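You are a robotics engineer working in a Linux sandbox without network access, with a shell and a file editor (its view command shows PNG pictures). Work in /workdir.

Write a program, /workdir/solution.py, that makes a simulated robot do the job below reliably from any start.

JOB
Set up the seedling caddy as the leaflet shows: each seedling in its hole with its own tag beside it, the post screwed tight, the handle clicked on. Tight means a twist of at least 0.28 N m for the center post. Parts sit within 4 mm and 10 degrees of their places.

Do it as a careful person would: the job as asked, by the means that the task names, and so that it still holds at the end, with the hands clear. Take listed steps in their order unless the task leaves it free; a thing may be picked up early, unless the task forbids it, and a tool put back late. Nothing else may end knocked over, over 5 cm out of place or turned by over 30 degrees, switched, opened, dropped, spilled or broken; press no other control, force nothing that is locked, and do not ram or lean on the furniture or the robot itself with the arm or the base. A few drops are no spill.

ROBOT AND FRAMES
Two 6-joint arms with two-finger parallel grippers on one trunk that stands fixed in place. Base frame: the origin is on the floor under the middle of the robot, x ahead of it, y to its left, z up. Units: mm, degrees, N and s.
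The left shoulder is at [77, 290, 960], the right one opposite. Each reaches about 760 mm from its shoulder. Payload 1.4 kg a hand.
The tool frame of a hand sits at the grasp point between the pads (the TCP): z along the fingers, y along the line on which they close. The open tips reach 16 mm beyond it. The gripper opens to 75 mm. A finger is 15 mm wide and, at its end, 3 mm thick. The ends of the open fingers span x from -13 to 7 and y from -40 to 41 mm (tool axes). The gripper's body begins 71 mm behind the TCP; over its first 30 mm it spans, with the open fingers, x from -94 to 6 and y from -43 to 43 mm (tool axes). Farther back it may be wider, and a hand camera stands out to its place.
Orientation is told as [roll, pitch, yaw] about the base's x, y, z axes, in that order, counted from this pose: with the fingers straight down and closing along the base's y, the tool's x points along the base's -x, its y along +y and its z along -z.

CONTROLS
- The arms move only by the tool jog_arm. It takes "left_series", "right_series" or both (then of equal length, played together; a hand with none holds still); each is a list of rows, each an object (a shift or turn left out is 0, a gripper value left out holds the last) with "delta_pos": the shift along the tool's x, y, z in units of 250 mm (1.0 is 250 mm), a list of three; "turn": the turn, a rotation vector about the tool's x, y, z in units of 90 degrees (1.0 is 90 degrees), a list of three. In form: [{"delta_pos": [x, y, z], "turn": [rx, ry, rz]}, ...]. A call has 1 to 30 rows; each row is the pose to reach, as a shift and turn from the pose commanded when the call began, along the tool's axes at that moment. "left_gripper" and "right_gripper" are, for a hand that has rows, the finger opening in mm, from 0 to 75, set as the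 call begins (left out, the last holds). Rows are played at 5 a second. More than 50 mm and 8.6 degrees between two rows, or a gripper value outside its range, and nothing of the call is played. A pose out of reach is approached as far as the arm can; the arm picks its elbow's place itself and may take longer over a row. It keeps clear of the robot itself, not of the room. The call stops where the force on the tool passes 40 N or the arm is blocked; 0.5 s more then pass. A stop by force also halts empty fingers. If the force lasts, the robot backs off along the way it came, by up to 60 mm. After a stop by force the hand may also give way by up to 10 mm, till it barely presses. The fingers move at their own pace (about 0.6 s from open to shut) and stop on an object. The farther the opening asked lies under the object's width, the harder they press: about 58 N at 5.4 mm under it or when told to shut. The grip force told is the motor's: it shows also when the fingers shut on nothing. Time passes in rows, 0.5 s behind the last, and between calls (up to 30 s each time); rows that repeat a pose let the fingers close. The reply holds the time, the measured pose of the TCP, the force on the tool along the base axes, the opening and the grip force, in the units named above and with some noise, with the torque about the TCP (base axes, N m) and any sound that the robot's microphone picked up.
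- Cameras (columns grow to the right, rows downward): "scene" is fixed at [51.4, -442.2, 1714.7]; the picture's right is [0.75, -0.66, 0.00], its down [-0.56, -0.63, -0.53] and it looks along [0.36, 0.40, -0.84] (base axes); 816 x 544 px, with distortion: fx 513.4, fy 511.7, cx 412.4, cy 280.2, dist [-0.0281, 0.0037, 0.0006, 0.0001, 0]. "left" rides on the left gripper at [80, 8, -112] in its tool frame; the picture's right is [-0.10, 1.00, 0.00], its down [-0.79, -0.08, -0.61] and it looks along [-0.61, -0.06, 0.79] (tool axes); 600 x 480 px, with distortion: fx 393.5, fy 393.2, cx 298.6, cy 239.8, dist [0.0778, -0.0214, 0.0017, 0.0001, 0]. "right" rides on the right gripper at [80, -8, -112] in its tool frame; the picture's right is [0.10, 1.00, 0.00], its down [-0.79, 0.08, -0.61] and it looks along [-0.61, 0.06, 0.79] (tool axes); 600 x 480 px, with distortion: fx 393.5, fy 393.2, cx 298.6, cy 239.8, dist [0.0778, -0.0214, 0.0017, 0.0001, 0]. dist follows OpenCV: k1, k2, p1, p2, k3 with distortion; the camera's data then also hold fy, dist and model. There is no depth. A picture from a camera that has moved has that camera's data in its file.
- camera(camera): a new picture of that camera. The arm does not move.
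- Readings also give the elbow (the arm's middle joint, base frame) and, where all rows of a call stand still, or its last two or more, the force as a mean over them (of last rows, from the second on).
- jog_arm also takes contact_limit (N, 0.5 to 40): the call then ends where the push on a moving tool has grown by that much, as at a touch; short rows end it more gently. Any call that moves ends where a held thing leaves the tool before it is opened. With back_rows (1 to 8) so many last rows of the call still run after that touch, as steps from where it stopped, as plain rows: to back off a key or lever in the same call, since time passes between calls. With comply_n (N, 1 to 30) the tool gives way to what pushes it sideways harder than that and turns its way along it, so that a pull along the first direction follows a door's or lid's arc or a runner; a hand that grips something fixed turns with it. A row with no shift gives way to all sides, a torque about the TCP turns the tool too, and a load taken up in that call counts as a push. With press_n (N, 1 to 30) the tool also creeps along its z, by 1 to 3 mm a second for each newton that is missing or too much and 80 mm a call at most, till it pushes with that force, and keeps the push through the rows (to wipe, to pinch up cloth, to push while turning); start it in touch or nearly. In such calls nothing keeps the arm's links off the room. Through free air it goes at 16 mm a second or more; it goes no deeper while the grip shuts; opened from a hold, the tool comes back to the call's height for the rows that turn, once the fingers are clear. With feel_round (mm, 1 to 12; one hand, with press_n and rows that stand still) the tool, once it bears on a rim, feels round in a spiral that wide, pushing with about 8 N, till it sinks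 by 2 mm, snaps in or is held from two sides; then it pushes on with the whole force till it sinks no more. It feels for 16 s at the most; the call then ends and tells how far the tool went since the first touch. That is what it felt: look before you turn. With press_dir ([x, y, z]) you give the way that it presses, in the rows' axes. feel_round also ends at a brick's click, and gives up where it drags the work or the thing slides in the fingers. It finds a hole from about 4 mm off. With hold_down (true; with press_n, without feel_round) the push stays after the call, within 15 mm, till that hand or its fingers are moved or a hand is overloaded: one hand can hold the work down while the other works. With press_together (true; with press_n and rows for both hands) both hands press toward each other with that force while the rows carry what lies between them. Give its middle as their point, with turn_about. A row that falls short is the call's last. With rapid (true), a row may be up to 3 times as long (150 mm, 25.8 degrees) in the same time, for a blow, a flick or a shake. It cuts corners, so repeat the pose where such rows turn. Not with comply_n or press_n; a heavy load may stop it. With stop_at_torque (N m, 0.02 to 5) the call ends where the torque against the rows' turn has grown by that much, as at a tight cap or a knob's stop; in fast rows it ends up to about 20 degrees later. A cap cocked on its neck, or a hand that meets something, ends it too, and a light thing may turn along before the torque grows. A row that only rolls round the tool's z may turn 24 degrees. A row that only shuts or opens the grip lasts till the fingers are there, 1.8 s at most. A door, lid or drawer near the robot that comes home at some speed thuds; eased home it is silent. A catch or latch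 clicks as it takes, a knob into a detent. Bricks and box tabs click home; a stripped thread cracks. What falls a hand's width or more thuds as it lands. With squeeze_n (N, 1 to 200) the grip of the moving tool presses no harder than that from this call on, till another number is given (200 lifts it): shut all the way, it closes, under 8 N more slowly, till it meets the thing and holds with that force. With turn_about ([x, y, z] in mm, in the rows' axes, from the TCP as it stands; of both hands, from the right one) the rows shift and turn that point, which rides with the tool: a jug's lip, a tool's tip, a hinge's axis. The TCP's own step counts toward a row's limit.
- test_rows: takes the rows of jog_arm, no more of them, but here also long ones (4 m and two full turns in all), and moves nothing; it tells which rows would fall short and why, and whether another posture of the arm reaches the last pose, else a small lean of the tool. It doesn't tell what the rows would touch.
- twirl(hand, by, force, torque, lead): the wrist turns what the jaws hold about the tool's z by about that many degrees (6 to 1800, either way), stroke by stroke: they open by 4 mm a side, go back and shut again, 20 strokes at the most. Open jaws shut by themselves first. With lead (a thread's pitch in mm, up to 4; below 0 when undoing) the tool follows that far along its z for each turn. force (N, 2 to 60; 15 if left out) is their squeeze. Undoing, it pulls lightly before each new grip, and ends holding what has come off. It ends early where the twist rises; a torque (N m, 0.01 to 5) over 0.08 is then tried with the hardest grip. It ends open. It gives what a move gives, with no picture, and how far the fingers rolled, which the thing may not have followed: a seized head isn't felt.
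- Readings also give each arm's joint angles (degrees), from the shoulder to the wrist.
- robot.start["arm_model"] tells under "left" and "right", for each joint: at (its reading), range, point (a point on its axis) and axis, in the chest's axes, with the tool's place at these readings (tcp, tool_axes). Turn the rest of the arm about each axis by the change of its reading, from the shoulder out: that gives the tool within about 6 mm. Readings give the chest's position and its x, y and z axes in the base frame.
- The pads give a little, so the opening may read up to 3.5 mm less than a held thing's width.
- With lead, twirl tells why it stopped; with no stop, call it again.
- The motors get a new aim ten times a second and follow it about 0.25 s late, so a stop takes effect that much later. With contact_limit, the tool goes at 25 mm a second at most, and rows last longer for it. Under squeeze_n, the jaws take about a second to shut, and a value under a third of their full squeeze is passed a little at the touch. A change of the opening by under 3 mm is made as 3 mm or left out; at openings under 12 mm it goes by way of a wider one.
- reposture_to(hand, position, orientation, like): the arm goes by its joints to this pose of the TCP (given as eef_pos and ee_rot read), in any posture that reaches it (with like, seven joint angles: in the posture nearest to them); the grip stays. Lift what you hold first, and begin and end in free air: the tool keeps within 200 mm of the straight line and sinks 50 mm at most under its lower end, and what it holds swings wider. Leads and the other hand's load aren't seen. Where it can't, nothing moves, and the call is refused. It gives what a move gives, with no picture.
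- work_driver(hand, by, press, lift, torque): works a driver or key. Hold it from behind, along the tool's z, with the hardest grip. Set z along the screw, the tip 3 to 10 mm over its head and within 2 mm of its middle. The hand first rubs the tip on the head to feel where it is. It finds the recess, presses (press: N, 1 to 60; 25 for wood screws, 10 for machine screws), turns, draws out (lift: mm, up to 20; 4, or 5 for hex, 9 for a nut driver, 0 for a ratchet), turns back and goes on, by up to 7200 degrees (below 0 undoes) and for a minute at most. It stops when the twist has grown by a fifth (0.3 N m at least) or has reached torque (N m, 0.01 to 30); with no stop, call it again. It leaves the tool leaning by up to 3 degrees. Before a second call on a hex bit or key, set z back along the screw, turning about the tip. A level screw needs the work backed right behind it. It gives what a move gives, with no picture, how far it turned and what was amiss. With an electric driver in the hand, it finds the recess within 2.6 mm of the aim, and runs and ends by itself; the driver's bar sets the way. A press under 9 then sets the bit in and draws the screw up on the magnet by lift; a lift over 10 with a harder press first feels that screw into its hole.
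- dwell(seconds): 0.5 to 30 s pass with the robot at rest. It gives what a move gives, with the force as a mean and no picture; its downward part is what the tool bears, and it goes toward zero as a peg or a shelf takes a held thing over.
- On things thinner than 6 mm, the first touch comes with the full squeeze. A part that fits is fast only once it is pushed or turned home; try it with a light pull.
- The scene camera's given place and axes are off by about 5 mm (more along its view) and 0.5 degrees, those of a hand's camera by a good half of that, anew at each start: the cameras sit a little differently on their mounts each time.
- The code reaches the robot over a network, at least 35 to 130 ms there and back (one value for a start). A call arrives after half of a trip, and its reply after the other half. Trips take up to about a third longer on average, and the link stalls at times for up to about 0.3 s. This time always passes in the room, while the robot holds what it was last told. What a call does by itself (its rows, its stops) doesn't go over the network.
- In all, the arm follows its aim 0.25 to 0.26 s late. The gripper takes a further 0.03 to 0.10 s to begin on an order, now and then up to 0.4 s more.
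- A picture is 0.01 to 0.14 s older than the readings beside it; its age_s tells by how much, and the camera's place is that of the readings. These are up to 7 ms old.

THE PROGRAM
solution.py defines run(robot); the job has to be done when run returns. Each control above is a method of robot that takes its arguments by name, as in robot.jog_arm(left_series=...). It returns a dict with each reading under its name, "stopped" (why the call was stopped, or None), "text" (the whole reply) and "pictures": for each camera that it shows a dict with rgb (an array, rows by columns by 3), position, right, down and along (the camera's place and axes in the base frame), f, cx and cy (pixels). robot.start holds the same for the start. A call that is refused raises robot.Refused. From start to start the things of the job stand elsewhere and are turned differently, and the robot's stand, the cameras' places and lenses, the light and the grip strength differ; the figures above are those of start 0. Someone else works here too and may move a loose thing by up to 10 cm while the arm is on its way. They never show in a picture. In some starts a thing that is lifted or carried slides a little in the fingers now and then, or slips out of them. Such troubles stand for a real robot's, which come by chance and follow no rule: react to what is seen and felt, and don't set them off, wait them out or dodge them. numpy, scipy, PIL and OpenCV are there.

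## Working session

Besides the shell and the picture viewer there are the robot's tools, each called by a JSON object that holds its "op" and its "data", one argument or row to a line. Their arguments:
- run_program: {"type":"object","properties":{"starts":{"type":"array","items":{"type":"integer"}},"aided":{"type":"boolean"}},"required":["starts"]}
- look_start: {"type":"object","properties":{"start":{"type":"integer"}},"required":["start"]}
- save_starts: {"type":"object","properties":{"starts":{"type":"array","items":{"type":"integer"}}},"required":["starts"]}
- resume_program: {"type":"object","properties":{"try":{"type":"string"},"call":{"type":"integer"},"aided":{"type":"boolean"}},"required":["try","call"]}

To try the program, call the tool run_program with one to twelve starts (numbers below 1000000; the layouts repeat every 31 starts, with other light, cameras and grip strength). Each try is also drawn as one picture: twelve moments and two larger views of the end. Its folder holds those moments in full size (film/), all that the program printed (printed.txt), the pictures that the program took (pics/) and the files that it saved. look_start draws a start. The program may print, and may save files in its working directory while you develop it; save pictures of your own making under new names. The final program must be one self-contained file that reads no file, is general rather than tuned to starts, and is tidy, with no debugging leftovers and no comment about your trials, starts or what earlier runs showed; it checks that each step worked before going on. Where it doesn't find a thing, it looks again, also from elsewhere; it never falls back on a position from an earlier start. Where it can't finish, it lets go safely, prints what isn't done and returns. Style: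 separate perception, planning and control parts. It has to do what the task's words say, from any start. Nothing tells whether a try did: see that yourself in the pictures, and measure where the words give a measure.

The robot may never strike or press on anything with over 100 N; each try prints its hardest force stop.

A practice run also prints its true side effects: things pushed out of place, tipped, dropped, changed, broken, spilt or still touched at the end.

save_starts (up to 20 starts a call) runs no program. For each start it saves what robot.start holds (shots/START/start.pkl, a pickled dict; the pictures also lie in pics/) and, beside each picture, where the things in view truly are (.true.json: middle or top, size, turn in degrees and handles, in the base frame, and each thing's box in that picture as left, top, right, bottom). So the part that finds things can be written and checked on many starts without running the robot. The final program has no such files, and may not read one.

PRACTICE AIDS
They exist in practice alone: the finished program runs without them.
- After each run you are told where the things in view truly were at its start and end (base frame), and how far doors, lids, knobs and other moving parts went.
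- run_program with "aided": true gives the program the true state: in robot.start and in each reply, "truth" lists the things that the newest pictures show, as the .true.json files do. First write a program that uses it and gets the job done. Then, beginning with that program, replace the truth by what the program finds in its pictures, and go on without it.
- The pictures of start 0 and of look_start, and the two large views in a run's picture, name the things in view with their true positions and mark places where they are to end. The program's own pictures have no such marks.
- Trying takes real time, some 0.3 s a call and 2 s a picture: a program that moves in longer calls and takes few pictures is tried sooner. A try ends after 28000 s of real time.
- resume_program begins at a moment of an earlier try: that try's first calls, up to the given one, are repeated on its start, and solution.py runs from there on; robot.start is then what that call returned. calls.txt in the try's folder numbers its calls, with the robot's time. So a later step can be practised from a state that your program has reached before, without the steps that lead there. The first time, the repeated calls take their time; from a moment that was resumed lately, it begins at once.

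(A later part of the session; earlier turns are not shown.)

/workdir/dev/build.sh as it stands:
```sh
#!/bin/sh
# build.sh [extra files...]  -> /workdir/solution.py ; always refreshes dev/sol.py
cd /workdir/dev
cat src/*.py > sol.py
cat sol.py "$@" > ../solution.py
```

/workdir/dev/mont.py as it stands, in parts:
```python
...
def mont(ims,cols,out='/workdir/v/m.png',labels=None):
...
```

{"op": "run_program", "data": {
  "starts": [186,193,197,198,201,205,206,207,209,211,213,215],
  "aided": false
}}

```text
start 186: the program ran to its end; ended at 1406 s after 636 calls; force stops 0; side effects: none; picture: runs/040_start186/film.png
truly, at the start (base frame, mm): cup plate middle [523.0, 423.0, 764.0], turned -77.0 degrees; collard seedling middle [599.0, -110.0, 794.0], turned -100.0 degrees; collard tag middle [409.0, -280.0, 778.0], turned -90.0 degrees; kohlrabi seedling middle [497.0, -116.0, 794.0], turned -176.0 degrees; kohlrabi tag middle [359.0, -280.0, 778.0], turned -90.0 degrees; mustard seedling middle [599.0, -195.0, 795.0], turned -88.0 degrees; mustard tag middle [359.0, -110.0, 778.0], turned -90.0 degrees; mustard seedling middle [520.0, -314.0, 795.0], turned 35.0 degrees; mustard tag middle [409.0, -195.0, 778.0], turned -90.0 degrees; collard seedling middle [504.0, -195.0, 794.0], turned -88.0 degrees; collard tag middle [409.0, -110.0, 778.0], turned -90.0 degrees; kohlrabi seedling middle [596.0, -346.0, 794.0], turned -91.0 degrees; kohlrabi tag middle [359.0, -195.0, 778.0], turned -90.0 degrees; center post middle [308.0, 291.0, 757.0], turned 135.0 degrees; carry handle middle [343.0, 375.0, 761.0], turned -35.0 degrees; caddy board middle [494.0, 80.0, 754.0], turned -90.0 degrees
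truly, at the end (base frame, mm): cup plate middle [516.0, 79.0, 783.0], turned -91.0 degrees; collard seedling middle [474.0, 160.0, 798.0], turned -124.0 degrees; collard tag middle [601.0, 78.0, 808.0], turned -91.0 degrees; kohlrabi seedling middle [474.0, 80.0, 798.0], turned -94.0 degrees; kohlrabi tag middle [600.0, -2.0, 808.0], turned -91.0 degrees; mustard seedling middle [561.0, 158.0, 799.0], turned -65.0 degrees; mustard tag middle [602.0, 158.0, 808.0], turned -91.0 degrees; mustard seedling middle [473.0, 0.0, 799.0], turned -2.0 degrees; mustard tag middle [430.0, 1.0, 808.0], turned -91.0 degrees; collard seedling middle [560.0, 79.0, 798.0], turned -132.0 degrees; collard tag middle [433.0, 160.0, 808.0], turned -91.0 degrees; kohlrabi seedling middle [558.0, -2.0, 798.0], turned -96.0 degrees; kohlrabi tag middle [432.0, 81.0, 808.0], turned -90.0 degrees; center post middle [516.0, 79.0, 851.0], turned 72.0 degrees; carry handle middle [516.0, 79.0, 911.0], turned 90.0 degrees
Trouble: the left arm stopped: stopped in row 5 (left hand): the held thing left the tool; the commanded pose is now the measured one
The caddy is set up.

start 193: the program ran to its end; ended at 986 s after 454 calls; force stops 0; side effects: none; picture: runs/040_start193/film.png
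truly, at the start (base frame, mm): cup plate middle [557.0, 289.0, 764.0], turned -83.0 degrees; collard seedling middle [660.0, -213.0, 794.0], turned 90.0 degrees; collard tag middle [459.0, -380.0, 778.0], turned -90.0 degrees; kohlrabi seedling middle [554.0, -210.0, 794.0], turned -100.0 degrees; kohlrabi tag middle [409.0, -380.0, 778.0], turned -90.0 degrees; mustard seedling middle [679.0, -339.0, 795.0], turned -70.0 degrees; mustard tag middle [409.0, -210.0, 778.0], turned -90.0 degrees; mustard seedling middle [601.0, -372.0, 795.0], turned -82.0 degrees; mustard tag middle [459.0, -295.0, 778.0], turned -90.0 degrees; collard seedling middle [554.0, -296.0, 794.0], turned -88.0 degrees; collard tag middle [459.0, -210.0, 778.0], turned -90.0 degrees; kohlrabi seedling middle [617.0, -522.0, 764.0], turned -2.0 degrees; kohlrabi tag middle [409.0, -295.0, 778.0], turned -90.0 degrees; center post middle [360.0, 196.0, 757.0], turned -104.0 degrees; carry handle middle [404.0, 364.0, 761.0], turned 94.0 degrees; caddy board middle [544.0, -20.0, 754.0], turned -90.0 degrees
truly, at the end (base frame, mm): cup plate middle [514.0, -22.0, 783.0], turned -91.0 degrees; collard seedling middle [471.0, 60.0, 798.0], turned 126.0 degrees; collard tag middle [459.0, -380.0, 778.0], turned -90.0 degrees; kohlrabi seedling middle [554.0, -104.0, 798.0], turned -139.0 degrees; kohlrabi tag middle [409.0, -380.0, 778.0], turned -90.0 degrees; mustard seedling middle [558.0, 58.0, 799.0], turned -94.0 degrees; mustard seedling middle [490.0, -95.0, 804.0], turned -3.0 degrees; mustard tag middle [459.0, -295.0, 778.0], turned -90.0 degrees; collard seedling middle [557.0, -22.0, 798.0], turned -150.0 degrees; collard tag middle [459.0, -210.0, 778.0], turned -90.0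 degrees; kohlrabi seedling middle [470.0, -21.0, 798.0], turned 100.0 degrees; kohlrabi tag middle [409.0, -295.0, 778.0], turned -90.0 degrees; center post middle [360.0, 196.0, 757.0], turned -104.0 degrees; carry handle middle [404.0, 364.0, 761.0], turned 94.0 degrees
Trouble: the plate does not go down into its place
Trouble: the plate does not go down into its place
Trouble: the mustard seedling is not where it was
Trouble: the left arm stopped: stopped in row 7 (left hand): the held thing left the tool; the commanded pose is now the measured one
Trouble: the mustard seedling does not go down into its place
Trouble: the mustard seedling does not go down into its place
Trouble: the mustard seedling does not go down into its place
Trouble: the mustard seedling does not go down into its place
Trouble: the mustard seedling does not go down into its place
Trouble: the mustard seedling does not go down into its place
Trouble: the mustard seedling does not go down into its place
Trouble: the mustard seedling does not go down into its place
Trouble: there is no way to bring the mustard seedling to its place
Trouble: there is no way to bring the mustard seedling to its place
Not done: set a mustard seedling; set a mustard tag; set a collard tag; set a kohlrabi tag; set a collard tag; set a kohlrabi tag; set a mustard tag; check the seedlings and tags; screw the post tight; put the caddy where it stood; click the handle on; check the caddy

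start 197: the program ran to its end; ended at 1377 s after 629 calls; force stops 0; side effects: none; picture: runs/040_start197/film.png
truly, at the start (base frame, mm): cup plate middle [494.0, 365.0, 764.0], turned -90.0 degrees; collard seedling middle [549.0, -111.0, 794.0], turned -100.0 degrees; collard tag middle [359.0, -280.0, 778.0], turned -90.0 degrees; kohlrabi seedling middle [417.0, -98.0, 794.0], turned 7.0 degrees; kohlrabi tag middle [309.0, -280.0, 778.0], turned -90.0 degrees; mustard seedling middle [549.0, -195.0, 795.0], turned -88.0 degrees; mustard tag middle [309.0, -110.0, 778.0], turned -90.0 degrees; mustard seedling middle [458.0, -318.0, 795.0], turned -10.0 degrees; mustard tag middle [359.0, -195.0, 778.0], turned -90.0 degrees; collard seedling middle [454.0, -196.0, 794.0], turned -88.0 degrees; collard tag middle [359.0, -110.0, 778.0], turned -90.0 degrees; kohlrabi seedling middle [549.0, -280.0, 794.0], turned -76.0 degrees; center post middle [270.0, 310.0, 759.0], turned -127.0 degrees; carry handle middle [294.0, 436.0, 761.0], turned -18.0 degrees; caddy board middle [444.0, 80.0, 754.0], turned -90.0 degrees; green drip tray middle [464.0, 80.0, 780.0], turned -90.0 degrees
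truly, at the end (base frame, mm): cup plate middle [466.0, 81.0, 783.0], turned 87.0 degrees; collard seedling middle [425.0, 163.0, 798.0], turned -116.0 degrees; collard tag middle [551.0, 77.0, 808.0], turned -93.0 degrees; kohlrabi seedling middle [423.0, 82.0, 798.0], turned 125.0 degrees; kohlrabi tag middle [544.0, -3.0, 808.0], turned -93.0 degrees; mustard seedling middle [513.0, 159.0, 799.0], turned -39.0 degrees; mustard tag middle [552.0, 156.0, 808.0], turned -93.0 degrees; mustard seedling middle [420.0, 4.0, 799.0], turned 11.0 degrees; collard seedling middle [508.0, 79.0, 798.0], turned 6.0 degrees; collard tag middle [385.0, 165.0, 808.0], turned -93.0 degrees; kohlrabi seedling middle [505.0, 0.0, 798.0], turned 19.0 degrees; kohlrabi tag middle [381.0, 86.0, 808.0], turned -92.0 degrees; center post middle [466.0, 81.0, 851.0], turned 97.0 degrees; carry handle middle [466.0, 81.0, 911.0], turned 87.0 degrees
Trouble: the mustard seedling is not where it was
The caddy is set up.

start 198: the program ran to its end; ended at 1340 s after 616 calls; force stops 0; side effects: none; picture: runs/040_start198/film.png
truly, at the start (base frame, mm): cup plate middle [594.0, 315.0, 764.0], turned -90.0 degrees; collard seedling middle [649.0, -161.0, 794.0], turned -100.0 degrees; collard tag middle [459.0, -330.0, 778.0], turned -90.0 degrees; kohlrabi seedling middle [520.0, -171.0, 794.0], turned 87.0 degrees; kohlrabi tag middle [409.0, -330.0, 778.0], turned -90.0 degrees; mustard seedling middle [646.0, -264.0, 795.0], turned 37.0 degrees; mustard tag middle [409.0, -160.0, 778.0], turned -90.0 degrees; mustard seedling middle [560.0, -365.0, 795.0], turned 147.0 degrees; mustard tag middle [459.0, -245.0, 778.0], turned -90.0 degrees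; collard seedling middle [554.0, -246.0, 794.0], turned -88.0 degrees; collard tag middle [459.0, -160.0, 778.0], turned -90.0 degrees; kohlrabi seedling middle [665.0, -364.0, 794.0], turned -97.0 degrees; kohlrabi tag middle [409.0, -245.0, 778.0], turned -90.0 degrees; center post middle [412.0, 262.0, 762.0], turned -177.0 degrees; caddy board middle [544.0, 30.0, 754.0], turned -90.0 degrees; green drip tray middle [564.0, 30.0, 780.0], turned -90.0 degrees
truly, at the end (base frame, mm): cup plate middle [543.0, 26.0, 783.0], turned -94.0 degrees; collard seedling middle [506.0, 109.0, 798.0], turned -81.0 degrees; collard tag middle [626.0, 20.0, 808.0], turned -94.0 degrees; kohlrabi seedling middle [500.0, 29.0, 798.0], turned 158.0 degrees; kohlrabi tag middle [620.0, -59.0, 808.0], turned -94.0 degrees; mustard seedling middle [593.0, 103.0, 799.0], turned 69.0 degrees; mustard tag middle [636.0, 99.0, 808.0], turned -94.0 degrees; mustard seedling middle [495.0, -51.0, 799.0], turned -122.0 degrees; mustard tag middle [450.0, -47.0, 808.0], turned -94.0 degrees; collard seedling middle [588.0, 22.0, 798.0], turned -13.0 degrees; collard tag middle [462.0, 112.0, 808.0], turned -94.0 degrees; kohlrabi seedling middle [580.0, -56.0, 798.0], turned -50.0 degrees; kohlrabi tag middle [456.0, 33.0, 808.0], turned -94.0 degrees; center post middle [543.0, 26.0, 851.0], turned 58.0 degrees; carry handle middle [543.0, 26.0, 911.0], turned 86.0 degrees
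The caddy is set up.

start 201: the program ran to its end; ended at 1333 s after 633 calls; force stops 0; side effects: none; picture: runs/040_start201/film.png
truly, at the start (base frame, mm): cup plate middle [494.0, 415.0, 764.0], turned -90.0 degrees; collard seedling middle [549.0, -61.0, 794.0], turned -100.0 degrees; collard tag middle [359.0, -230.0, 778.0], turned -90.0 degrees; kohlrabi seedling middle [462.0, -37.0, 794.0], turned -5.0 degrees; kohlrabi tag middle [309.0, -230.0, 778.0], turned -90.0 degrees; mustard seedling middle [549.0, -145.0, 795.0], turned -88.0 degrees; mustard tag middle [309.0, -60.0, 778.0], turned -90.0 degrees; mustard seedling middle [454.0, -230.0, 795.0], turned -76.0 degrees; mustard tag middle [359.0, -145.0, 778.0], turned -90.0 degrees; collard seedling middle [408.0, -141.0, 794.0], turned -15.0 degrees; collard tag middle [359.0, -60.0, 778.0], turned -90.0 degrees; kohlrabi seedling middle [556.0, -278.0, 794.0], turned 85.0 degrees; kohlrabi tag middle [309.0, -145.0, 778.0], turned -90.0 degrees; center post middle [329.0, 303.0, 762.0], turned 16.0 degrees; carry handle middle [275.0, 470.0, 761.0], turned 51.0 degrees; green drip tray middle [464.0, 130.0, 780.0], turned -90.0 degrees
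truly, at the end (base frame, mm): cup plate middle [462.0, 131.0, 783.0], turned -90.0 degrees; collard seedling middle [420.0, 211.0, 798.0], turned 16.0 degrees; collard tag middle [547.0, 130.0, 808.0], turned -90.0 degrees; kohlrabi seedling middle [419.0, 131.0, 798.0], turned 112.0 degrees; kohlrabi tag middle [547.0, 50.0, 808.0], turned -90.0 degrees; mustard seedling middle [507.0, 210.0, 799.0], turned -77.0 degrees; mustard tag middle [548.0, 210.0, 808.0], turned -90.0 degrees; mustard seedling middle [421.0, 51.0, 799.0], turned 45.0 degrees; mustard tag middle [377.0, 51.0, 808.0], turned -91.0 degrees; collard seedling middle [506.0, 132.0, 798.0], turned 3.0 degrees; collard tag middle [376.0, 211.0, 808.0], turned -90.0 degrees; kohlrabi seedling middle [506.0, 51.0, 798.0], turned 174.0 degrees; kohlrabi tag middle [378.0, 131.0, 808.0], turned -91.0 degrees; center post middle [463.0, 132.0, 851.0], turned 95.0 degrees; carry handle middle [463.0, 132.0, 911.0], turned 89.0 degrees; dosing cup middle [654.0, -630.0, 925.0], turned -90.0 degrees
The caddy is set up.

start 205: the program ran to its end; ended at 1465 s after 643 calls; force stops 0; side effects: none; picture: runs/040_start205/film.png
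truly, at the start (base frame, mm): cup plate middle [548.0, 434.0, 764.0], turned -9.0 degrees; collard seedling middle [616.0, -114.0, 794.0], turned -82.0 degrees; collard tag middle [409.0, -280.0, 778.0], turned -90.0 degrees; kohlrabi seedling middle [533.0, -96.0, 794.0], turned 165.0 degrees; kohlrabi tag middle [359.0, -280.0, 778.0], turned -90.0 degrees; mustard seedling middle [599.0, -195.0, 795.0], turned -88.0 degrees; mustard tag middle [359.0, -110.0, 778.0], turned -90.0 degrees; mustard seedling middle [504.0, -280.0, 795.0], turned -76.0 degrees; mustard tag middle [409.0, -195.0, 778.0], turned -90.0 degrees; collard seedling middle [504.0, -195.0, 794.0], turned -88.0 degrees; collard tag middle [409.0, -110.0, 778.0], turned -90.0 degrees; kohlrabi seedling middle [599.0, -280.0, 794.0], turned -76.0 degrees; kohlrabi tag middle [359.0, -195.0, 778.0], turned -90.0 degrees; center post middle [345.0, 322.0, 762.0], turned -38.0 degrees; carry handle middle [299.0, 422.0, 751.0], turned 91.0 degrees; caddy board middle [494.0, 80.0, 754.0], turned -90.0 degrees
truly, at the end (base frame, mm): cup plate middle [511.0, 82.0, 783.0], turned -90.0 degrees; collard seedling middle [469.0, 161.0, 798.0], turned -59.0 degrees; collard tag middle [596.0, 81.0, 808.0], turned -90.0 degrees; kohlrabi seedling middle [469.0, 82.0, 798.0], turned -155.0 degrees; kohlrabi tag middle [595.0, 2.0, 808.0], turned -92.0 degrees; mustard seedling middle [554.0, 163.0, 799.0], turned -21.0 degrees; mustard tag middle [596.0, 162.0, 808.0], turned -90.0 degrees; mustard seedling middle [469.0, 3.0, 799.0], turned -16.0 degrees; mustard tag middle [425.0, 3.0, 808.0], turned -89.0 degrees; collard seedling middle [555.0, 82.0, 798.0], turned -70.0 degrees; collard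 tag middle [427.0, 162.0, 808.0], turned -91.0 degrees; kohlrabi seedling middle [554.0, 3.0, 798.0], turned -11.0 degrees; kohlrabi tag middle [426.0, 82.0, 808.0], turned -90.0 degrees; center post middle [512.0, 82.0, 851.0], turned -135.0 degrees; carry handle middle [512.0, 82.0, 911.0], turned 88.0 degrees
Trouble: the collard seedling is not where it was
The caddy is set up.

start 206: the program ran to its end; ended at 1327 s after 615 calls; force stops 0; side effects: none; picture: runs/040_start206/film.png
truly, at the start (base frame, mm): cup plate middle [544.0, 365.0, 764.0], turned -90.0 degrees; collard seedling middle [621.0, -105.0, 794.0], turned -173.0 degrees; collard tag middle [409.0, -280.0, 778.0], turned -90.0 degrees; kohlrabi seedling middle [532.0, -93.0, 794.0], turned -46.0 degrees; kohlrabi tag middle [359.0, -280.0, 778.0], turned -90.0 degrees; mustard seedling middle [599.0, -195.0, 795.0], turned -88.0 degrees; mustard tag middle [359.0, -110.0, 778.0], turned -90.0 degrees; mustard seedling middle [504.0, -280.0, 795.0], turned -76.0 degrees; mustard tag middle [409.0, -195.0, 778.0], turned -90.0 degrees; collard seedling middle [520.0, -196.0, 794.0], turned 10.0 degrees; collard tag middle [409.0, -110.0, 778.0], turned -90.0 degrees; kohlrabi seedling middle [614.0, -297.0, 794.0], turned 31.0 degrees; kohlrabi tag middle [359.0, -195.0, 778.0], turned -90.0 degrees; center post middle [381.0, 319.0, 762.0], turned -152.0 degrees; carry handle middle [378.0, 492.0, 761.0], turned -96.0 degrees; caddy board middle [494.0, 80.0, 754.0], turned -90.0 degrees
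truly, at the end (base frame, mm): cup plate middle [513.0, 81.0, 783.0], turned -90.0 degrees; collard seedling middle [471.0, 160.0, 798.0], turned -140.0 degrees; collard tag middle [599.0, 81.0, 808.0], turned -90.0 degrees; kohlrabi seedling middle [471.0, 80.0, 798.0], turned -1.0 degrees; kohlrabi tag middle [599.0, 1.0, 808.0], turned -90.0 degrees; mustard seedling middle [556.0, 161.0, 799.0], turned -112.0 degrees; mustard tag middle [596.0, 160.0, 808.0], turned -90.0 degrees; mustard seedling middle [470.0, 2.0, 799.0], turned 21.0 degrees; mustard tag middle [428.0, 0.0, 808.0], turned -90.0 degrees; collard seedling middle [556.0, 81.0, 798.0], turned -56.0 degrees; collard tag middle [429.0, 160.0, 808.0], turned -91.0 degrees; kohlrabi seedling middle [556.0, 1.0, 798.0], turned 100.0 degrees; kohlrabi tag middle [429.0, 80.0, 808.0], turned -88.0 degrees; center post middle [513.0, 81.0, 851.0], turned 69.0 degrees; carry handle middle [513.0, 81.0, 911.0], turned 88.0 degrees
The caddy is set up.

start 207: the program ran to its end; ended at 1134 s after 515 calls; force stops 0; side effects: none; picture: runs/040_start207/film.png
truly, at the start (base frame, mm): cup plate middle [444.0, 315.0, 764.0], turned -90.0 degrees; collard seedling middle [499.0, -161.0, 794.0], turned -100.0 degrees; collard tag middle [309.0, -330.0, 778.0], turned -90.0 degrees; kohlrabi seedling middle [404.0, -160.0, 794.0], turned -100.0 degrees; kohlrabi tag middle [259.0, -330.0, 778.0], turned -90.0 degrees; mustard seedling middle [499.0, -245.0, 795.0], turned -88.0 degrees; mustard tag middle [259.0, -160.0, 778.0], turned -90.0 degrees; mustard seedling middle [433.0, -360.0, 795.0], turned -170.0 degrees; mustard tag middle [309.0, -245.0, 778.0], turned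 -90.0 degrees; collard seedling middle [353.0, -259.0, 794.0], turned 5.0 degrees; collard tag middle [309.0, -160.0, 778.0], turned -90.0 degrees; kohlrabi seedling middle [515.0, -348.0, 794.0], turned 29.0 degrees; kohlrabi tag middle [259.0, -245.0, 778.0], turned -90.0 degrees; center post middle [227.0, 258.0, 760.0], turned -113.0 degrees; carry handle middle [230.0, 340.0, 761.0], turned 95.0 degrees; caddy board middle [394.0, 30.0, 754.0], turned -90.0 degrees
truly, at the end (base frame, mm): cup plate middle [414.0, 32.0, 783.0], turned 90.0 degrees; collard seedling middle [371.0, 111.0, 798.0], turned -10.0 degrees; collard tag middle [499.0, 32.0, 808.0], turned -90.0 degrees; kohlrabi seedling middle [372.0, 32.0, 798.0], turned 154.0 degrees; kohlrabi tag middle [499.0, -47.0, 808.0], turned -89.0 degrees; mustard seedling middle [456.0, 112.0, 799.0], turned -95.0 degrees; mustard tag middle [499.0, 113.0, 808.0], turned -90.0 degrees; mustard seedling middle [373.0, -49.0, 799.0], turned -86.0 degrees; mustard tag middle [329.0, -48.0, 808.0], turned -90.0 degrees; collard seedling middle [459.0, 32.0, 798.0], turned 1.0 degrees; collard tag middle [329.0, 112.0, 808.0], turned -89.0 degrees; kohlrabi seedling middle [457.0, -48.0, 798.0], turned -21.0 degrees; kohlrabi tag middle [329.0, 32.0, 808.0], turned -90.0 degrees; center post middle [414.0, 32.0, 851.0], turned 99.0 degrees; carry handle middle [414.0, 32.0, 911.0], turned 89.0 degrees; dosing cup middle [604.0, -730.0, 925.0], turned -90.0 degrees
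The caddy is set up.

start 209: the program ran to its end; ended at 1355 s after 628 calls; force stops 0; side effects: none; picture: runs/040_start209/film.png
truly, at the start (base frame, mm): cup plate middle [545.0, 431.0, 764.0], turned -95.0 degrees; collard seedling middle [610.0, -37.0, 794.0], turned -175.0 degrees; collard tag middle [409.0, -230.0, 778.0], turned -90.0 degrees; kohlrabi seedling middle [474.0, -43.0, 794.0], turned 100.0 degrees; kohlrabi tag middle [359.0, -230.0, 778.0], turned -90.0 degrees; mustard seedling middle [599.0, -145.0, 795.0], turned -88.0 degrees; mustard tag middle [359.0, -60.0, 778.0], turned -90.0 degrees; mustard seedling middle [504.0, -230.0, 795.0], turned -76.0 degrees; mustard tag middle [409.0, -145.0, 778.0], turned -90.0 degrees; collard seedling middle [487.0, -148.0, 794.0], turned 171.0 degrees; collard tag middle [409.0, -60.0, 778.0], turned -90.0 degrees; kohlrabi seedling middle [599.0, -230.0, 794.0], turned -76.0 degrees; kohlrabi tag middle [359.0, -145.0, 778.0], turned -90.0 degrees; center post middle [343.0, 301.0, 761.0], turned -179.0 degrees; carry handle middle [359.0, 422.0, 761.0], turned -2.0 degrees; caddy board middle [494.0, 130.0, 754.0], turned -90.0 degrees
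truly, at the end (base frame, mm): cup plate middle [514.0, 130.0, 783.0], turned -90.0 degrees; collard seedling middle [471.0, 210.0, 798.0], turned -179.0 degrees; collard tag middle [599.0, 129.0, 808.0], turned -91.0 degrees; kohlrabi seedling middle [470.0, 131.0, 798.0], turned 87.0 degrees; kohlrabi tag middle [596.0, 49.0, 808.0], turned -90.0 degrees; mustard seedling middle [559.0, 210.0, 799.0], turned 110.0 degrees; mustard tag middle [598.0, 209.0, 808.0], turned -90.0 degrees; mustard seedling middle [471.0, 50.0, 799.0], turned -43.0 degrees; mustard tag middle [426.0, 51.0, 808.0], turned -90.0 degrees; collard seedling middle [556.0, 128.0, 798.0], turned -125.0 degrees; collard tag middle [430.0, 211.0, 808.0], turned -91.0 degrees; kohlrabi seedling middle [557.0, 49.0, 798.0], turned -68.0 degrees; kohlrabi tag middle [427.0, 131.0, 808.0], turned -90.0 degrees; center post middle [514.0, 130.0, 851.0], turned 55.0 degrees; carry handle middle [514.0, 130.0, 911.0], turned 90.0 degrees
The caddy is set up.

start 211: the program ran to its end; ended at 1493 s after 675 calls; force stops 0; side effects: none; picture: runs/040_start211/film.png
truly, at the start (base frame, mm): cup plate middle [544.0, 415.0, 764.0], turned -90.0 degrees; collard seedling middle [599.0, -61.0, 794.0], turned -100.0 degrees; collard tag middle [409.0, -230.0, 778.0], turned -90.0 degrees; kohlrabi seedling middle [464.0, -42.0, 794.0], turned -74.0 degrees; kohlrabi tag middle [359.0, -230.0, 778.0], turned -90.0 degrees; mustard seedling middle [631.0, -138.0, 795.0], turned 64.0 degrees; mustard tag middle [359.0, -60.0, 778.0], turned -90.0 degrees; mustard seedling middle [453.0, -243.0, 795.0], turned 172.0 degrees; mustard tag middle [409.0, -145.0, 778.0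], turned -90.0 degrees; collard seedling middle [500.0, -158.0, 794.0], turned -171.0 degrees; collard tag middle [409.0, -60.0, 778.0], turned -90.0 degrees; kohlrabi seedling middle [630.0, -285.0, 794.0], turned 86.0 degrees; kohlrabi tag middle [359.0, -145.0, 778.0], turned -90.0 degrees; center post middle [312.0, 378.0, 758.0], turned 172.0 degrees; carry handle middle [306.0, 478.0, 755.0], turned -104.0 degrees; caddy board middle [494.0, 130.0, 754.0], turned -90.0 degrees
truly, at the end (base frame, mm): cup plate middle [511.0, 134.0, 783.0], turned -90.0 degrees; collard seedling middle [469.0, 214.0, 798.0], turned -69.0 degrees; collard tag middle [594.0, 133.0, 808.0], turned -90.0 degrees; kohlrabi seedling middle [468.0, 133.0, 798.0], turned -44.0 degrees; kohlrabi tag middle [593.0, 54.0, 808.0], turned -90.0 degrees; mustard seedling middle [554.0, 213.0, 799.0], turned -137.0 degrees; mustard tag middle [597.0, 213.0, 808.0], turned -90.0 degrees; mustard seedling middle [468.0, 55.0, 799.0], turned -159.0 degrees; mustard tag middle [425.0, 56.0, 808.0], turned -89.0 degrees; collard seedling middle [553.0, 136.0, 798.0], turned 133.0 degrees; collard tag middle [427.0, 215.0, 808.0], turned -90.0 degrees; kohlrabi seedling middle [554.0, 56.0, 798.0], turned 54.0 degrees; kohlrabi tag middle [426.0, 135.0, 808.0], turned -91.0 degrees; center post middle [511.0, 134.0, 851.0], turned 83.0 degrees; carry handle middle [511.0, 134.0, 911.0], turned 89.0 degrees
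The caddy is set up.

start 213: the program ran to its end; ended at 1352 s after 646 calls; force stops 0; side effects: none; picture: runs/040_start213/film.png
truly, at the start (base frame, mm): cup plate middle [544.0, 315.0, 764.0], turned -90.0 degrees; collard seedling middle [599.0, -161.0, 794.0], turned -100.0 degrees; collard tag middle [409.0, -330.0, 778.0], turned -90.0 degrees; kohlrabi seedling middle [523.0, -176.0, 794.0], turned 1.0 degrees; kohlrabi tag middle [359.0, -330.0, 778.0], turned -90.0 degrees; mustard seedling middle [617.0, -262.0, 795.0], turned 178.0 degrees; mustard tag middle [359.0, -160.0, 778.0], turned -90.0 degrees; mustard seedling middle [514.0, -365.0, 795.0], turned -113.0 degrees; mustard tag middle [409.0, -245.0, 778.0], turned -90.0 degrees; collard seedling middle [504.0, -246.0, 794.0], turned -88.0 degrees; collard tag middle [409.0, -160.0, 778.0], turned -90.0 degrees; kohlrabi seedling middle [574.0, -444.0, 764.0], turned 156.0 degrees; kohlrabi tag middle [359.0, -245.0, 778.0], turned -90.0 degrees; center post middle [320.0, 266.0, 759.0], turned -177.0 degrees; carry handle middle [363.0, 387.0, 761.0], turned 176.0 degrees; caddy board middle [494.0, 30.0, 754.0], turned -90.0 degrees
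truly, at the end (base frame, mm): cup plate middle [514.0, 31.0, 783.0], turned -89.0 degrees; collard seedling middle [469.0, 110.0, 798.0], turned -91.0 degrees; collard tag middle [599.0, 32.0, 808.0], turned -89.0 degrees; kohlrabi seedling middle [470.0, 29.0, 798.0], turned -38.0 degrees; kohlrabi tag middle [600.0, -48.0, 808.0], turned -89.0 degrees; mustard seedling middle [555.0, 110.0, 799.0], turned -150.0 degrees; mustard seedling middle [471.0, -50.0, 799.0], turned -136.0 degrees; mustard tag middle [427.0, -50.0, 808.0], turned -89.0 degrees; collard seedling middle [556.0, 32.0, 798.0], turned -72.0 degrees; collard tag middle [426.0, 110.0, 808.0], turned -89.0 degrees; kohlrabi seedling middle [558.0, -49.0, 798.0], turned -66.0 degrees; kohlrabi tag middle [427.0, 30.0, 808.0], turned -89.0 degrees; center post middle [514.0, 31.0, 851.0], turned 40.0 degrees; carry handle middle [514.0, 31.0, 911.0], turned 91.0 degrees
Trouble: the post is not where it was
The caddy is set up.

start 215: the program ran to its end; ended at 1610 s after 768 calls; force stops 0; side effects: caddy post on the floor; picture: runs/040_start215/film.png
truly, at the start (base frame, mm): cup plate middle [543.0, 523.0, 764.0], turned -173.0 degrees; collard seedling middle [599.0, -10.0, 794.0], turned -100.0 degrees; collard tag middle [409.0, -180.0, 778.0], turned -90.0 degrees; kohlrabi seedling middle [521.0, 18.0, 794.0], turned 84.0 degrees; kohlrabi tag middle [359.0, -180.0, 778.0], turned -90.0 degrees; mustard seedling middle [599.0, -95.0, 795.0], turned -88.0 degrees; mustard tag middle [359.0, -10.0, 778.0], turned -90.0 degrees; mustard seedling middle [497.0, -213.0, 795.0], turned 12.0 degrees; mustard tag middle [409.0, -95.0, 778.0], turned -90.0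 degrees; collard seedling middle [473.0, -132.0, 794.0], turned 153.0 degrees; collard tag middle [409.0, -10.0, 778.0], turned -90.0 degrees; kohlrabi seedling middle [608.0, -216.0, 794.0], turned -26.0 degrees; kohlrabi tag middle [359.0, -95.0, 778.0], turned -90.0 degrees; center post middle [309.0, 416.0, 757.0], turned 166.0 degrees; carry handle middle [346.0, 541.0, 761.0], turned -78.0 degrees; caddy board middle [494.0, 180.0, 754.0], turned -90.0 degrees
truly, at the end (base frame, mm): cup plate middle [514.0, 181.0, 783.0], turned 90.0 degrees; collard seedling middle [470.0, 261.0, 798.0], turned -70.0 degrees; collard tag middle [597.0, 181.0, 808.0], turned -90.0 degrees; kohlrabi seedling middle [470.0, 181.0, 798.0], turned 127.0 degrees; kohlrabi tag middle [600.0, 101.0, 808.0], turned -90.0 degrees; mustard seedling middle [556.0, 261.0, 799.0], turned -100.0 degrees; mustard tag middle [600.0, 262.0, 808.0], turned -90.0 degrees; mustard seedling middle [470.0, 100.0, 799.0], turned 92.0 degrees; mustard tag middle [428.0, 101.0, 808.0], turned -89.0 degrees; collard seedling middle [556.0, 180.0, 798.0], turned -123.0 degrees; collard tag middle [430.0, 262.0, 808.0], turned -89.0 degrees; kohlrabi seedling middle [558.0, 101.0, 798.0], turned -54.0 degrees; kohlrabi tag middle [430.0, 181.0, 808.0], turned -90.0 degrees; carry handle middle [346.0, 541.0, 761.0], turned -78.0 degrees
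Trouble: the mustard seedling is not where it was
Trouble: the left arm stopped: stopped in row 8 (left hand): the held thing left the tool; the commanded pose is now the measured one
Trouble: the post is not to be seen
Trouble: the post is not to be seen
Trouble: the post is not to be seen
Trouble: the post is not to be seen
Trouble: the post is not to be seen
Trouble: the post is not to be seen
Trouble: the post is not to be seen
Trouble: the post is not to be seen
Trouble: the post is not to be seen
Not done: screw the post tight; put the caddy where it stood; click the handle on; check the caddy
```

```bash
cd /workdir/runs; ls 040_start197 040_start197/film; ls 040_start193/pics | wc -l; ls 040_start193/pics | tail -4; head -c 1500 040_start193/calls.txt
```

```text
040_start197:
calls.txt
film
film.png
pics
printed.txt
solution.py

040_start197/film:
00_0s.png
01_43s.png
02_93s.png
03_142s.png
04_205s.png
05_326s.png
06_452s.png
07_704s.png
08_824s.png
09_968s.png
10_1196s.png
11_1377s.png
214
503_right.json
503_right.png
505_right.json
505_right.png
1 0.8 s reposture_to
2 5.2 s jog_arm
3 6.0 s reposture_to
4 8.4 s jog_arm
5 13.2 s jog_arm
6 13.2 s camera
7 15.3 s jog_arm
8 15.4 s camera
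9 19.6 s jog_arm
10 19.7 s camera
11 24.1 s jog_arm
12 24.1 s camera
13 30.0 s jog_arm
14 30.1 s camera
15 36.8 s jog_arm
16 36.9 s camera
17 39.8 s jog_arm
18 39.8 s camera
19 43.1 s jog_arm
20 43.1 s camera
21 45.9 s jog_arm
22 46.0 s camera
23 48.8 s jog_arm
24 53.8 s jog_arm
25 53.9 s camera
26 57.0 s jog_arm
27 57.1 s camera
28 60.6 s jog_arm
29 60.6 s camera
30 64.8 s jog_arm
31 64.8 s camera
32 68.7 s jog_arm
33 68.7 s camera
34 70.9 s jog_arm
35 70.9 s camera
36 74.7 s jog_arm
37 74.7 s camera
38 76.7 s jog_arm
39 80.1 s jog_arm
40 80.2 s camera
41 82.9 s jog_arm
42 85.9 s jog_arm
43 87.7 s jog_arm
44 88.8 s jog_arm
45 91.1 s jog_arm
46 91.2 s camera
47 96.0 s jog_arm
48 96.1 s camera
49 98.2 s jog_arm
50 101.2 s jog_arm
51 104.1 s jog_arm
52 107.1 s jog_arm
53 108.7 s jog_arm
54 110.5 s jog_arm
55 112.7 s jog_arm
56 113.0 s camera
57 114.3 s jog_arm
58 116.9 s jog_arm
59 121.7 s jog_arm
60 121.7 s camera
61 123.5 s jog_arm
62 125.7 s jog_arm
63 126.6 s jog_arm
64 128.4 s jog_arm
65 131.0 s jog_arm
66 131.1 s camera
67 134.7 s jog_arm
68 136.5 s jog_arm
69 136.5 s camera
70 138.5 s jog_arm
71 141.4 s jog_arm
72 141.5 s camera
73 144.2 s jog_arm
74 147.2 s jog_arm
75 150.2 s jog_arm
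76 153.1 s jog_arm
77 154.9 s jog_arm
78 156.0 s jog_arm
79 158.0 s jog_arm
80 158.1 s camera
81 162.4 s jog_arm
82 162.5 s camera
83 164.3 s jog_arm
8
```

View /workdir/runs/040_start193/film.png

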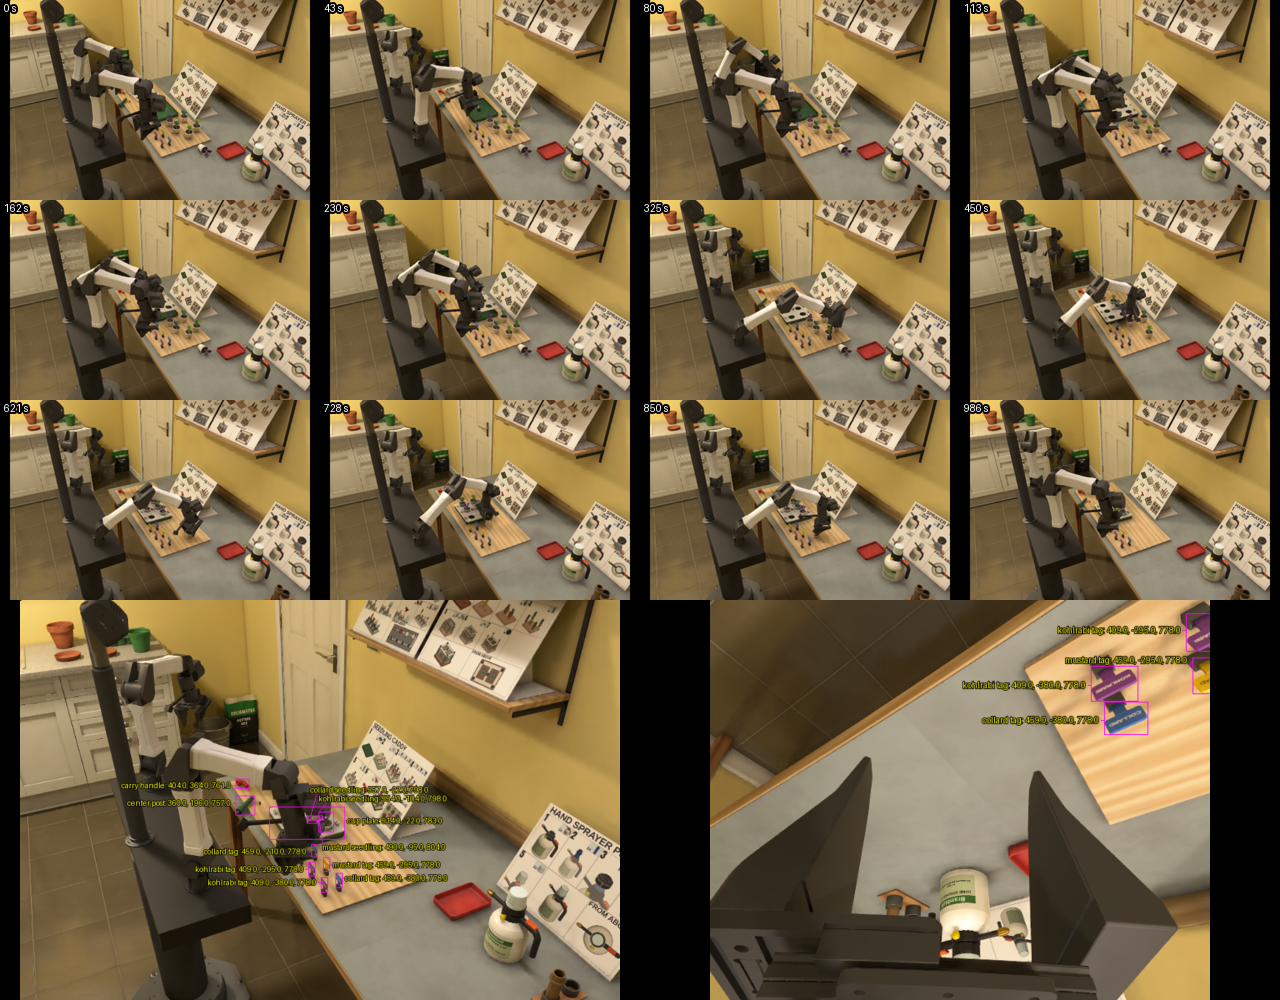

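```bash
cd /workdir/runs/040_start193; ls pics/*.png | tr '\n' ' ' | sed 's#pics/##g; s#.png##g'; cat /workdir/dev/mont.py; cat /workdir/dev/res.sh; cat /workdir/dev/e5.py
```

```text
000_left 000_right 000_scene 008_right 010_right 013_right 015_right 018_right 021_right 023_right 026_right 028_right 032_left 035_left 038_left 040_left 043_left 045_left 048_left 052_left 060_left 062_left 073_left 079_left 086_left 090_left 093_left 103_left 106_left 115_left 120_left 127_left 130_left 134_left 143_left 146_left 158_left 163_right 177_right 180_right 185_right 189_right 198_right 200_right 212_right 215_right 222_right 225_right 233_right 236_right 242_right 246_right 252_right 255_right 262_right 264_right 275_right 277_right 282_right 285_right 293_right 298_left 310_left 314_left 320_left 322_left 333_left 336_right 345_right 347_right 350_right 356_right 359_right 363_right 366_right 370_right 372_right 381_right 383_right 386_right 391_right 394_right 399_right 405_right 407_right 416_right 418_right 421_right 425_right 427_right 431_right 435_right 438_right 442_right 445_right 454_right 457_right 465_right 467_right 473_right 481_right 485_right 493_right 498_right 501_right 503_right 505_right import sys,pickle,numpy as np,cv2
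from PIL import Image
def mont(ims,cols,out='/workdir/v/m.png',labels=None):
    H=max(i.shape[0] for i in ims);W=max(i.shape[1] for i in ims)
    rows=(len(ims)+cols-1)//cols
    M=np.zeros((rows*H,cols*W,3),np.uint8)
    for k,i in enumerate(ims):
        i=np.ascontiguousarray(i).copy()
        if labels: cv2.putText(i,str(labels[k]),(3,14),0,.5,(0,255,255),1)
        M[k//cols*H:k//cols*H+i.shape[0],k%cols*W:k%cols*W+i.shape[1]]=i
    Image.fromarray(M).save(out)
if __name__=='__main__':
    L=pickle.load(open(sys.argv[1]+'/log.pkl','rb'));I=list(map(int,sys.argv[3:]))
    mont([L[i]['pic']['rgb'] for i in I],3 if len(I)>4 else 2,'/workdir/v/'+sys.argv[2]+'.png',['%d %s'%(i,L[i]['name']) for i in I])
#!/bin/sh
# res.sh RUN MARK exp.py
cd /workdir/dev
python3 - "$1" "$2" <<'P' > /tmp/blob.py
import sys,glob,zlib,base64
f=glob.glob('/workdir/runs/%s*/mark_%s.pkl'%(sys.argv[1],sys.argv[2]))[0]
print('BLOB=%r'%base64.b64encode(zlib.compress(open(f,'rb').read())).decode())
P
shift; shift
./build.sh dbg.py /tmp/blob.py "$@"
grep -h MARK /workdir/runs/*/printed.txt | tail -0
def run(robot):
    j,=restore(robot,BLOB);w=j.world
    w.stand_by(None);j.spotter_out=False;j.refusals=0
    go_on(j,9,16)
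```

```bash
cd /workdir/dev; cat > pm.py <<'EOF'
import sys,glob,numpy as np,cv2
from PIL import Image
from mont import mont
run=sys.argv[1];ims=[];L=[]
for n in sys.argv[2:]:
    f=[f for f in glob.glob('/workdir/runs/%s/pics/%03d_*.png'%(run,int(n)))][0]
    im=np.array(Image.open(f).convert('RGB'))[:380];L.append(f.split('/')[-1][:-4])
    ims.append(im if len(sys.argv)<=8 else cv2.resize(im,None,fx=.75,fy=.75,interpolation=cv2.INTER_AREA))
mont(ims,2 if len(ims)<=6 else 3,labels=L)
EOF
python3 pm.py 040_start193 310 314 320 322 333 336 345 347 350 356 359 363
```

```text
(no output)
```

View /workdir/v/m.png

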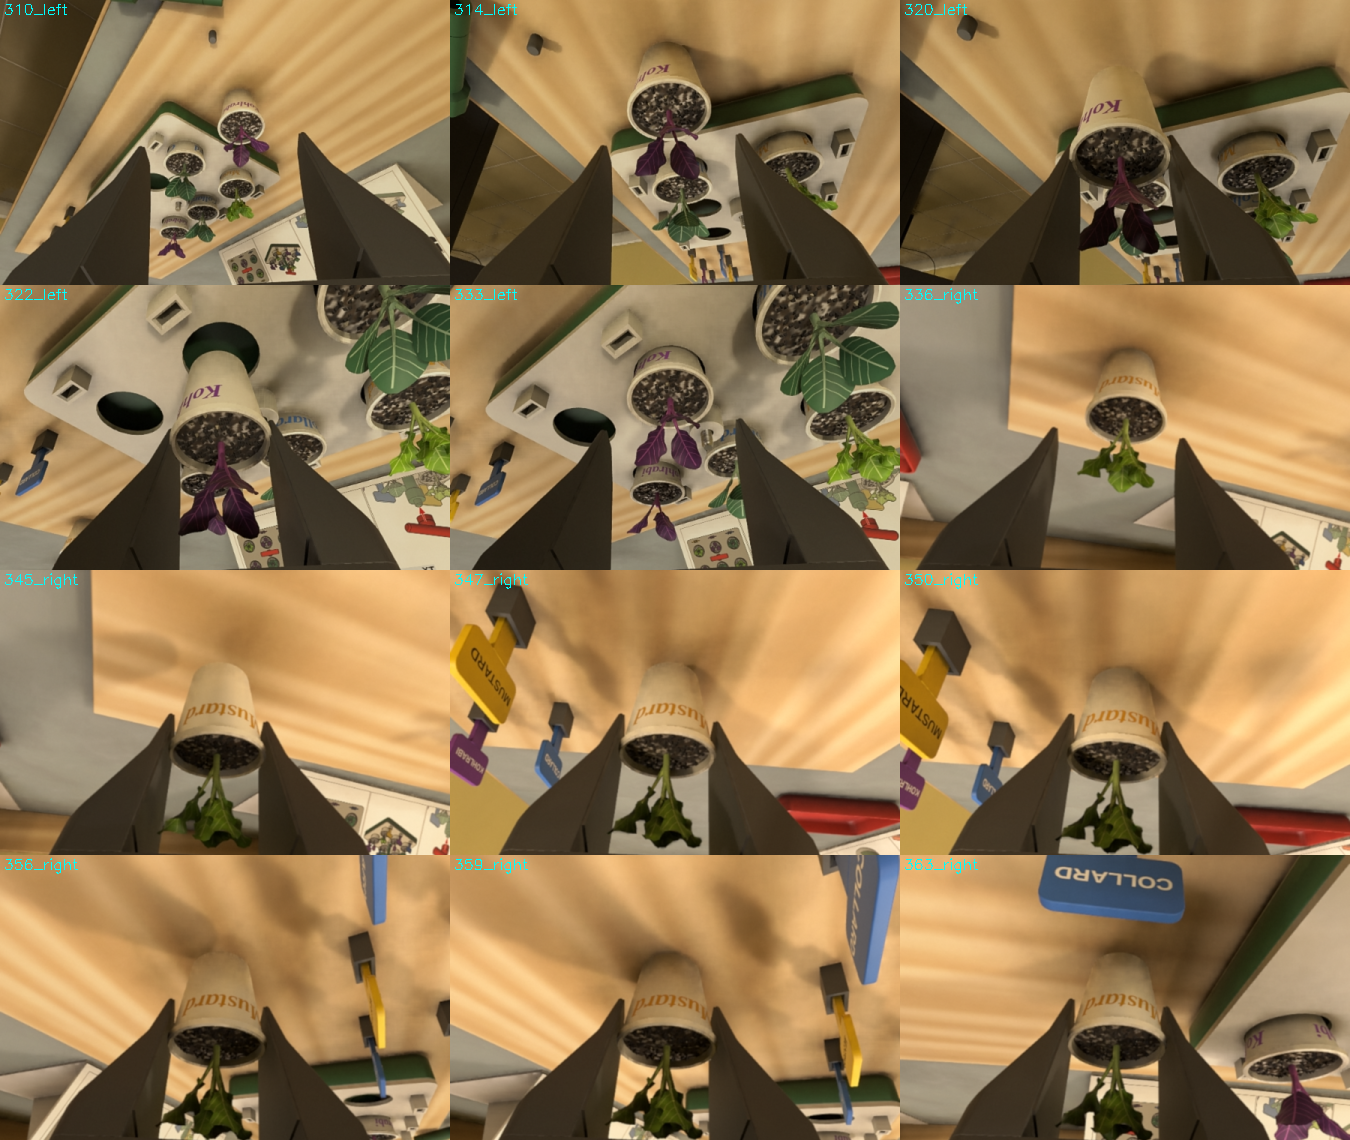

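```bash
cd /workdir/dev; python3 pm.py 040_start193 366 372 383 391 399 407 418 427 438 445 457 467 481 493 501; cp ../v/m.png ../v/m1.png; ls ../runs/040_start215/pics/*.png | tail -90 | tr '\n' ' ' | sed 's#../runs/040_start215/pics/##g; s#.png##g'
```

```text
589_right 591_right 593_right 595_right 597_right 600_right 603_right 605_right 607_right 611_left 613_left 616_left 618_left 621_left 623_left 625_left 627_left 629_left 637_left 639_left 641_left 644_left 646_left 648_left 650_left 652_left 655_left 658_right 660_right 662_right 664_right 666_right 668_right 671_right 673_right 675_right 677_right 679_right 681_right 685_left 687_left 689_left 691_left 693_left 695_left 697_left 699_left 701_left 704_right 706_right 709_right 711_right 714_right 716_right 718_right 720_right 723_right 726_right 728_right 730_right 733_left 735_left 738_left 741_left 744_left 746_left 748_left 750_left 752_left 759_left 761_left 763_left 770_left 772_left 775_left 782_left 784_left 786_left 793_left 795_left 797_left 804_left 806_left 808_left 816_left 818_left 820_left 827_left 829_left 831_left 
```

View /workdir/v/m1.png

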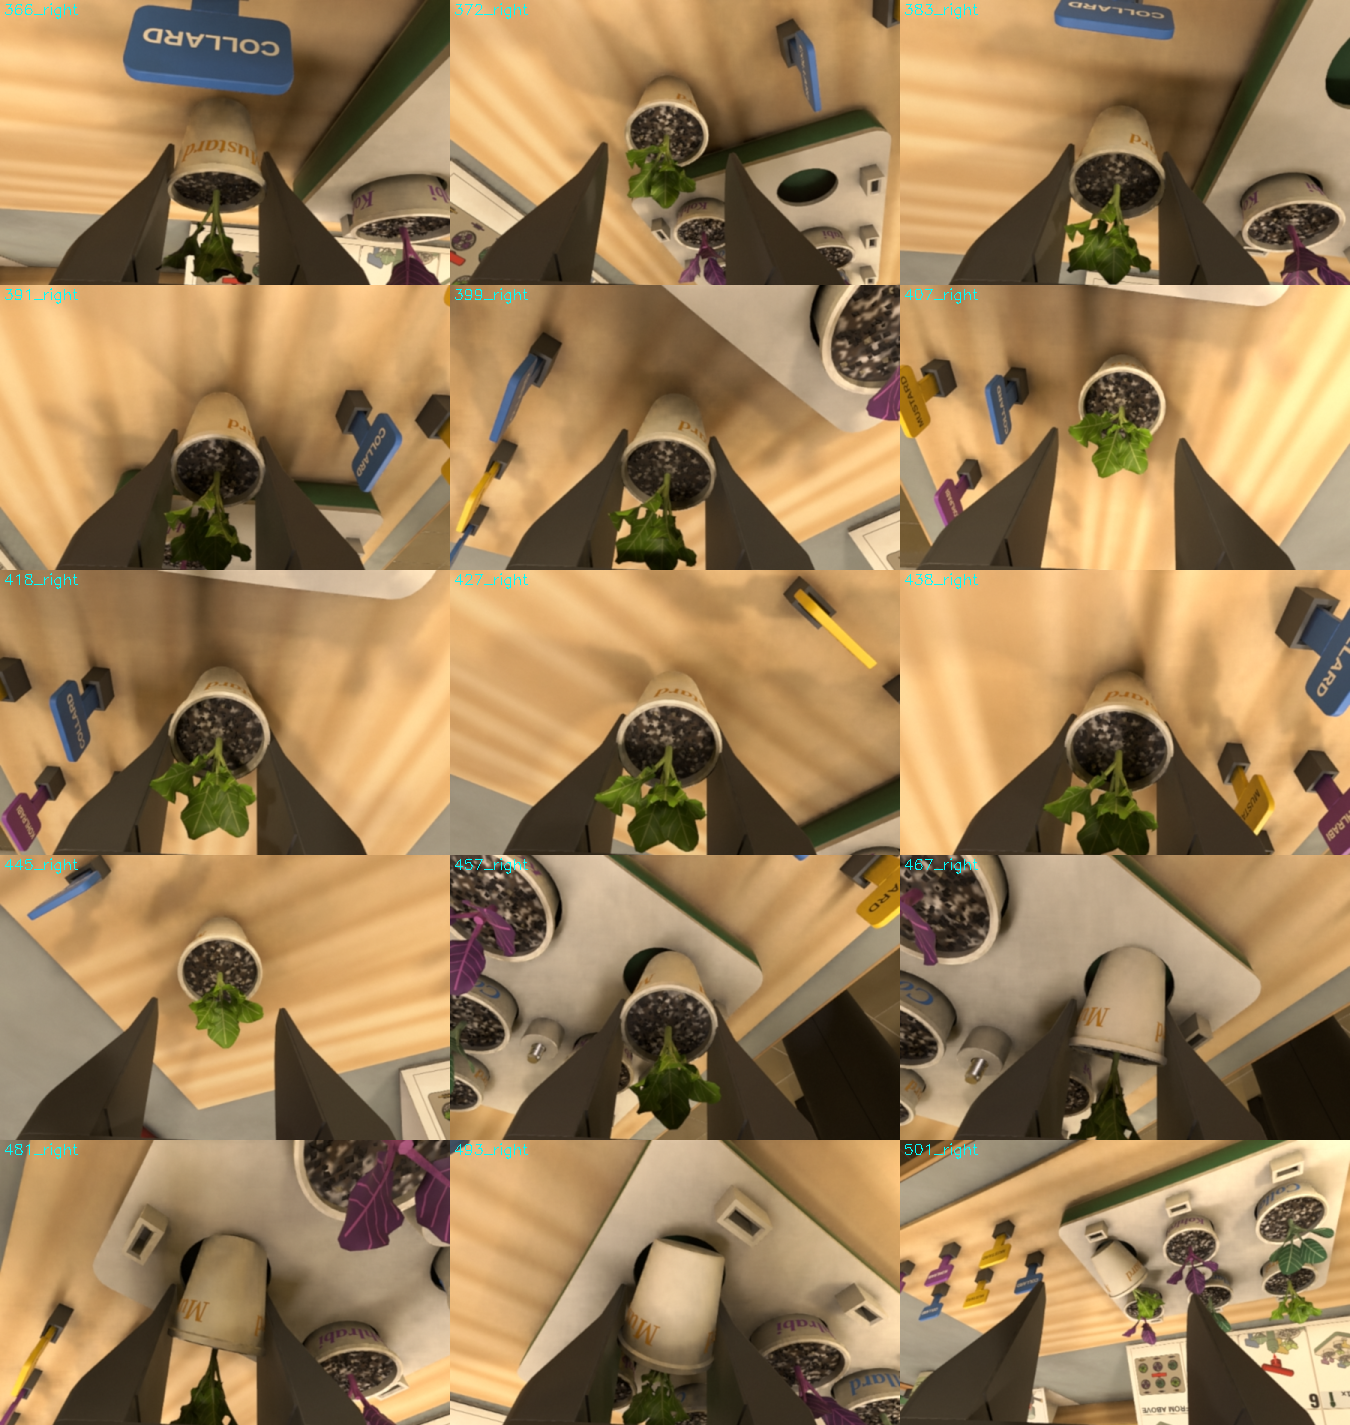

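```bash
cd /workdir/dev; ls ../runs/040_start215/pics/*.png | tail -125 | head -40 | tr '\n' ' ' | sed 's#../runs/040_start215/pics/##g; s#.png##g'
```

```text
499_left 502_left 512_left 514_left 516_left 520_left 522_left 524_left 526_left 528_left 531_left 535_right 537_right 539_right 541_right 543_right 545_right 547_right 550_right 552_right 554_right 556_right 558_right 562_left 564_left 566_left 568_left 570_left 572_left 574_left 576_left 578_left 581_right 583_right 587_right 589_right 591_right 593_right 595_right 597_right 
```

```bash
cd /workdir/dev; ls ../runs/040_start215/pics/*.png | tail -132 | head -8 | tr '\n' ' ' | sed 's#../runs/040_start215/pics/##g; s#.png##g'; python3 pm.py 040_start215 499 502 512 514 516 520
```

```text
478_left 481_right 483_right 489_left 490_right 495_left 497_left 499_left 
```

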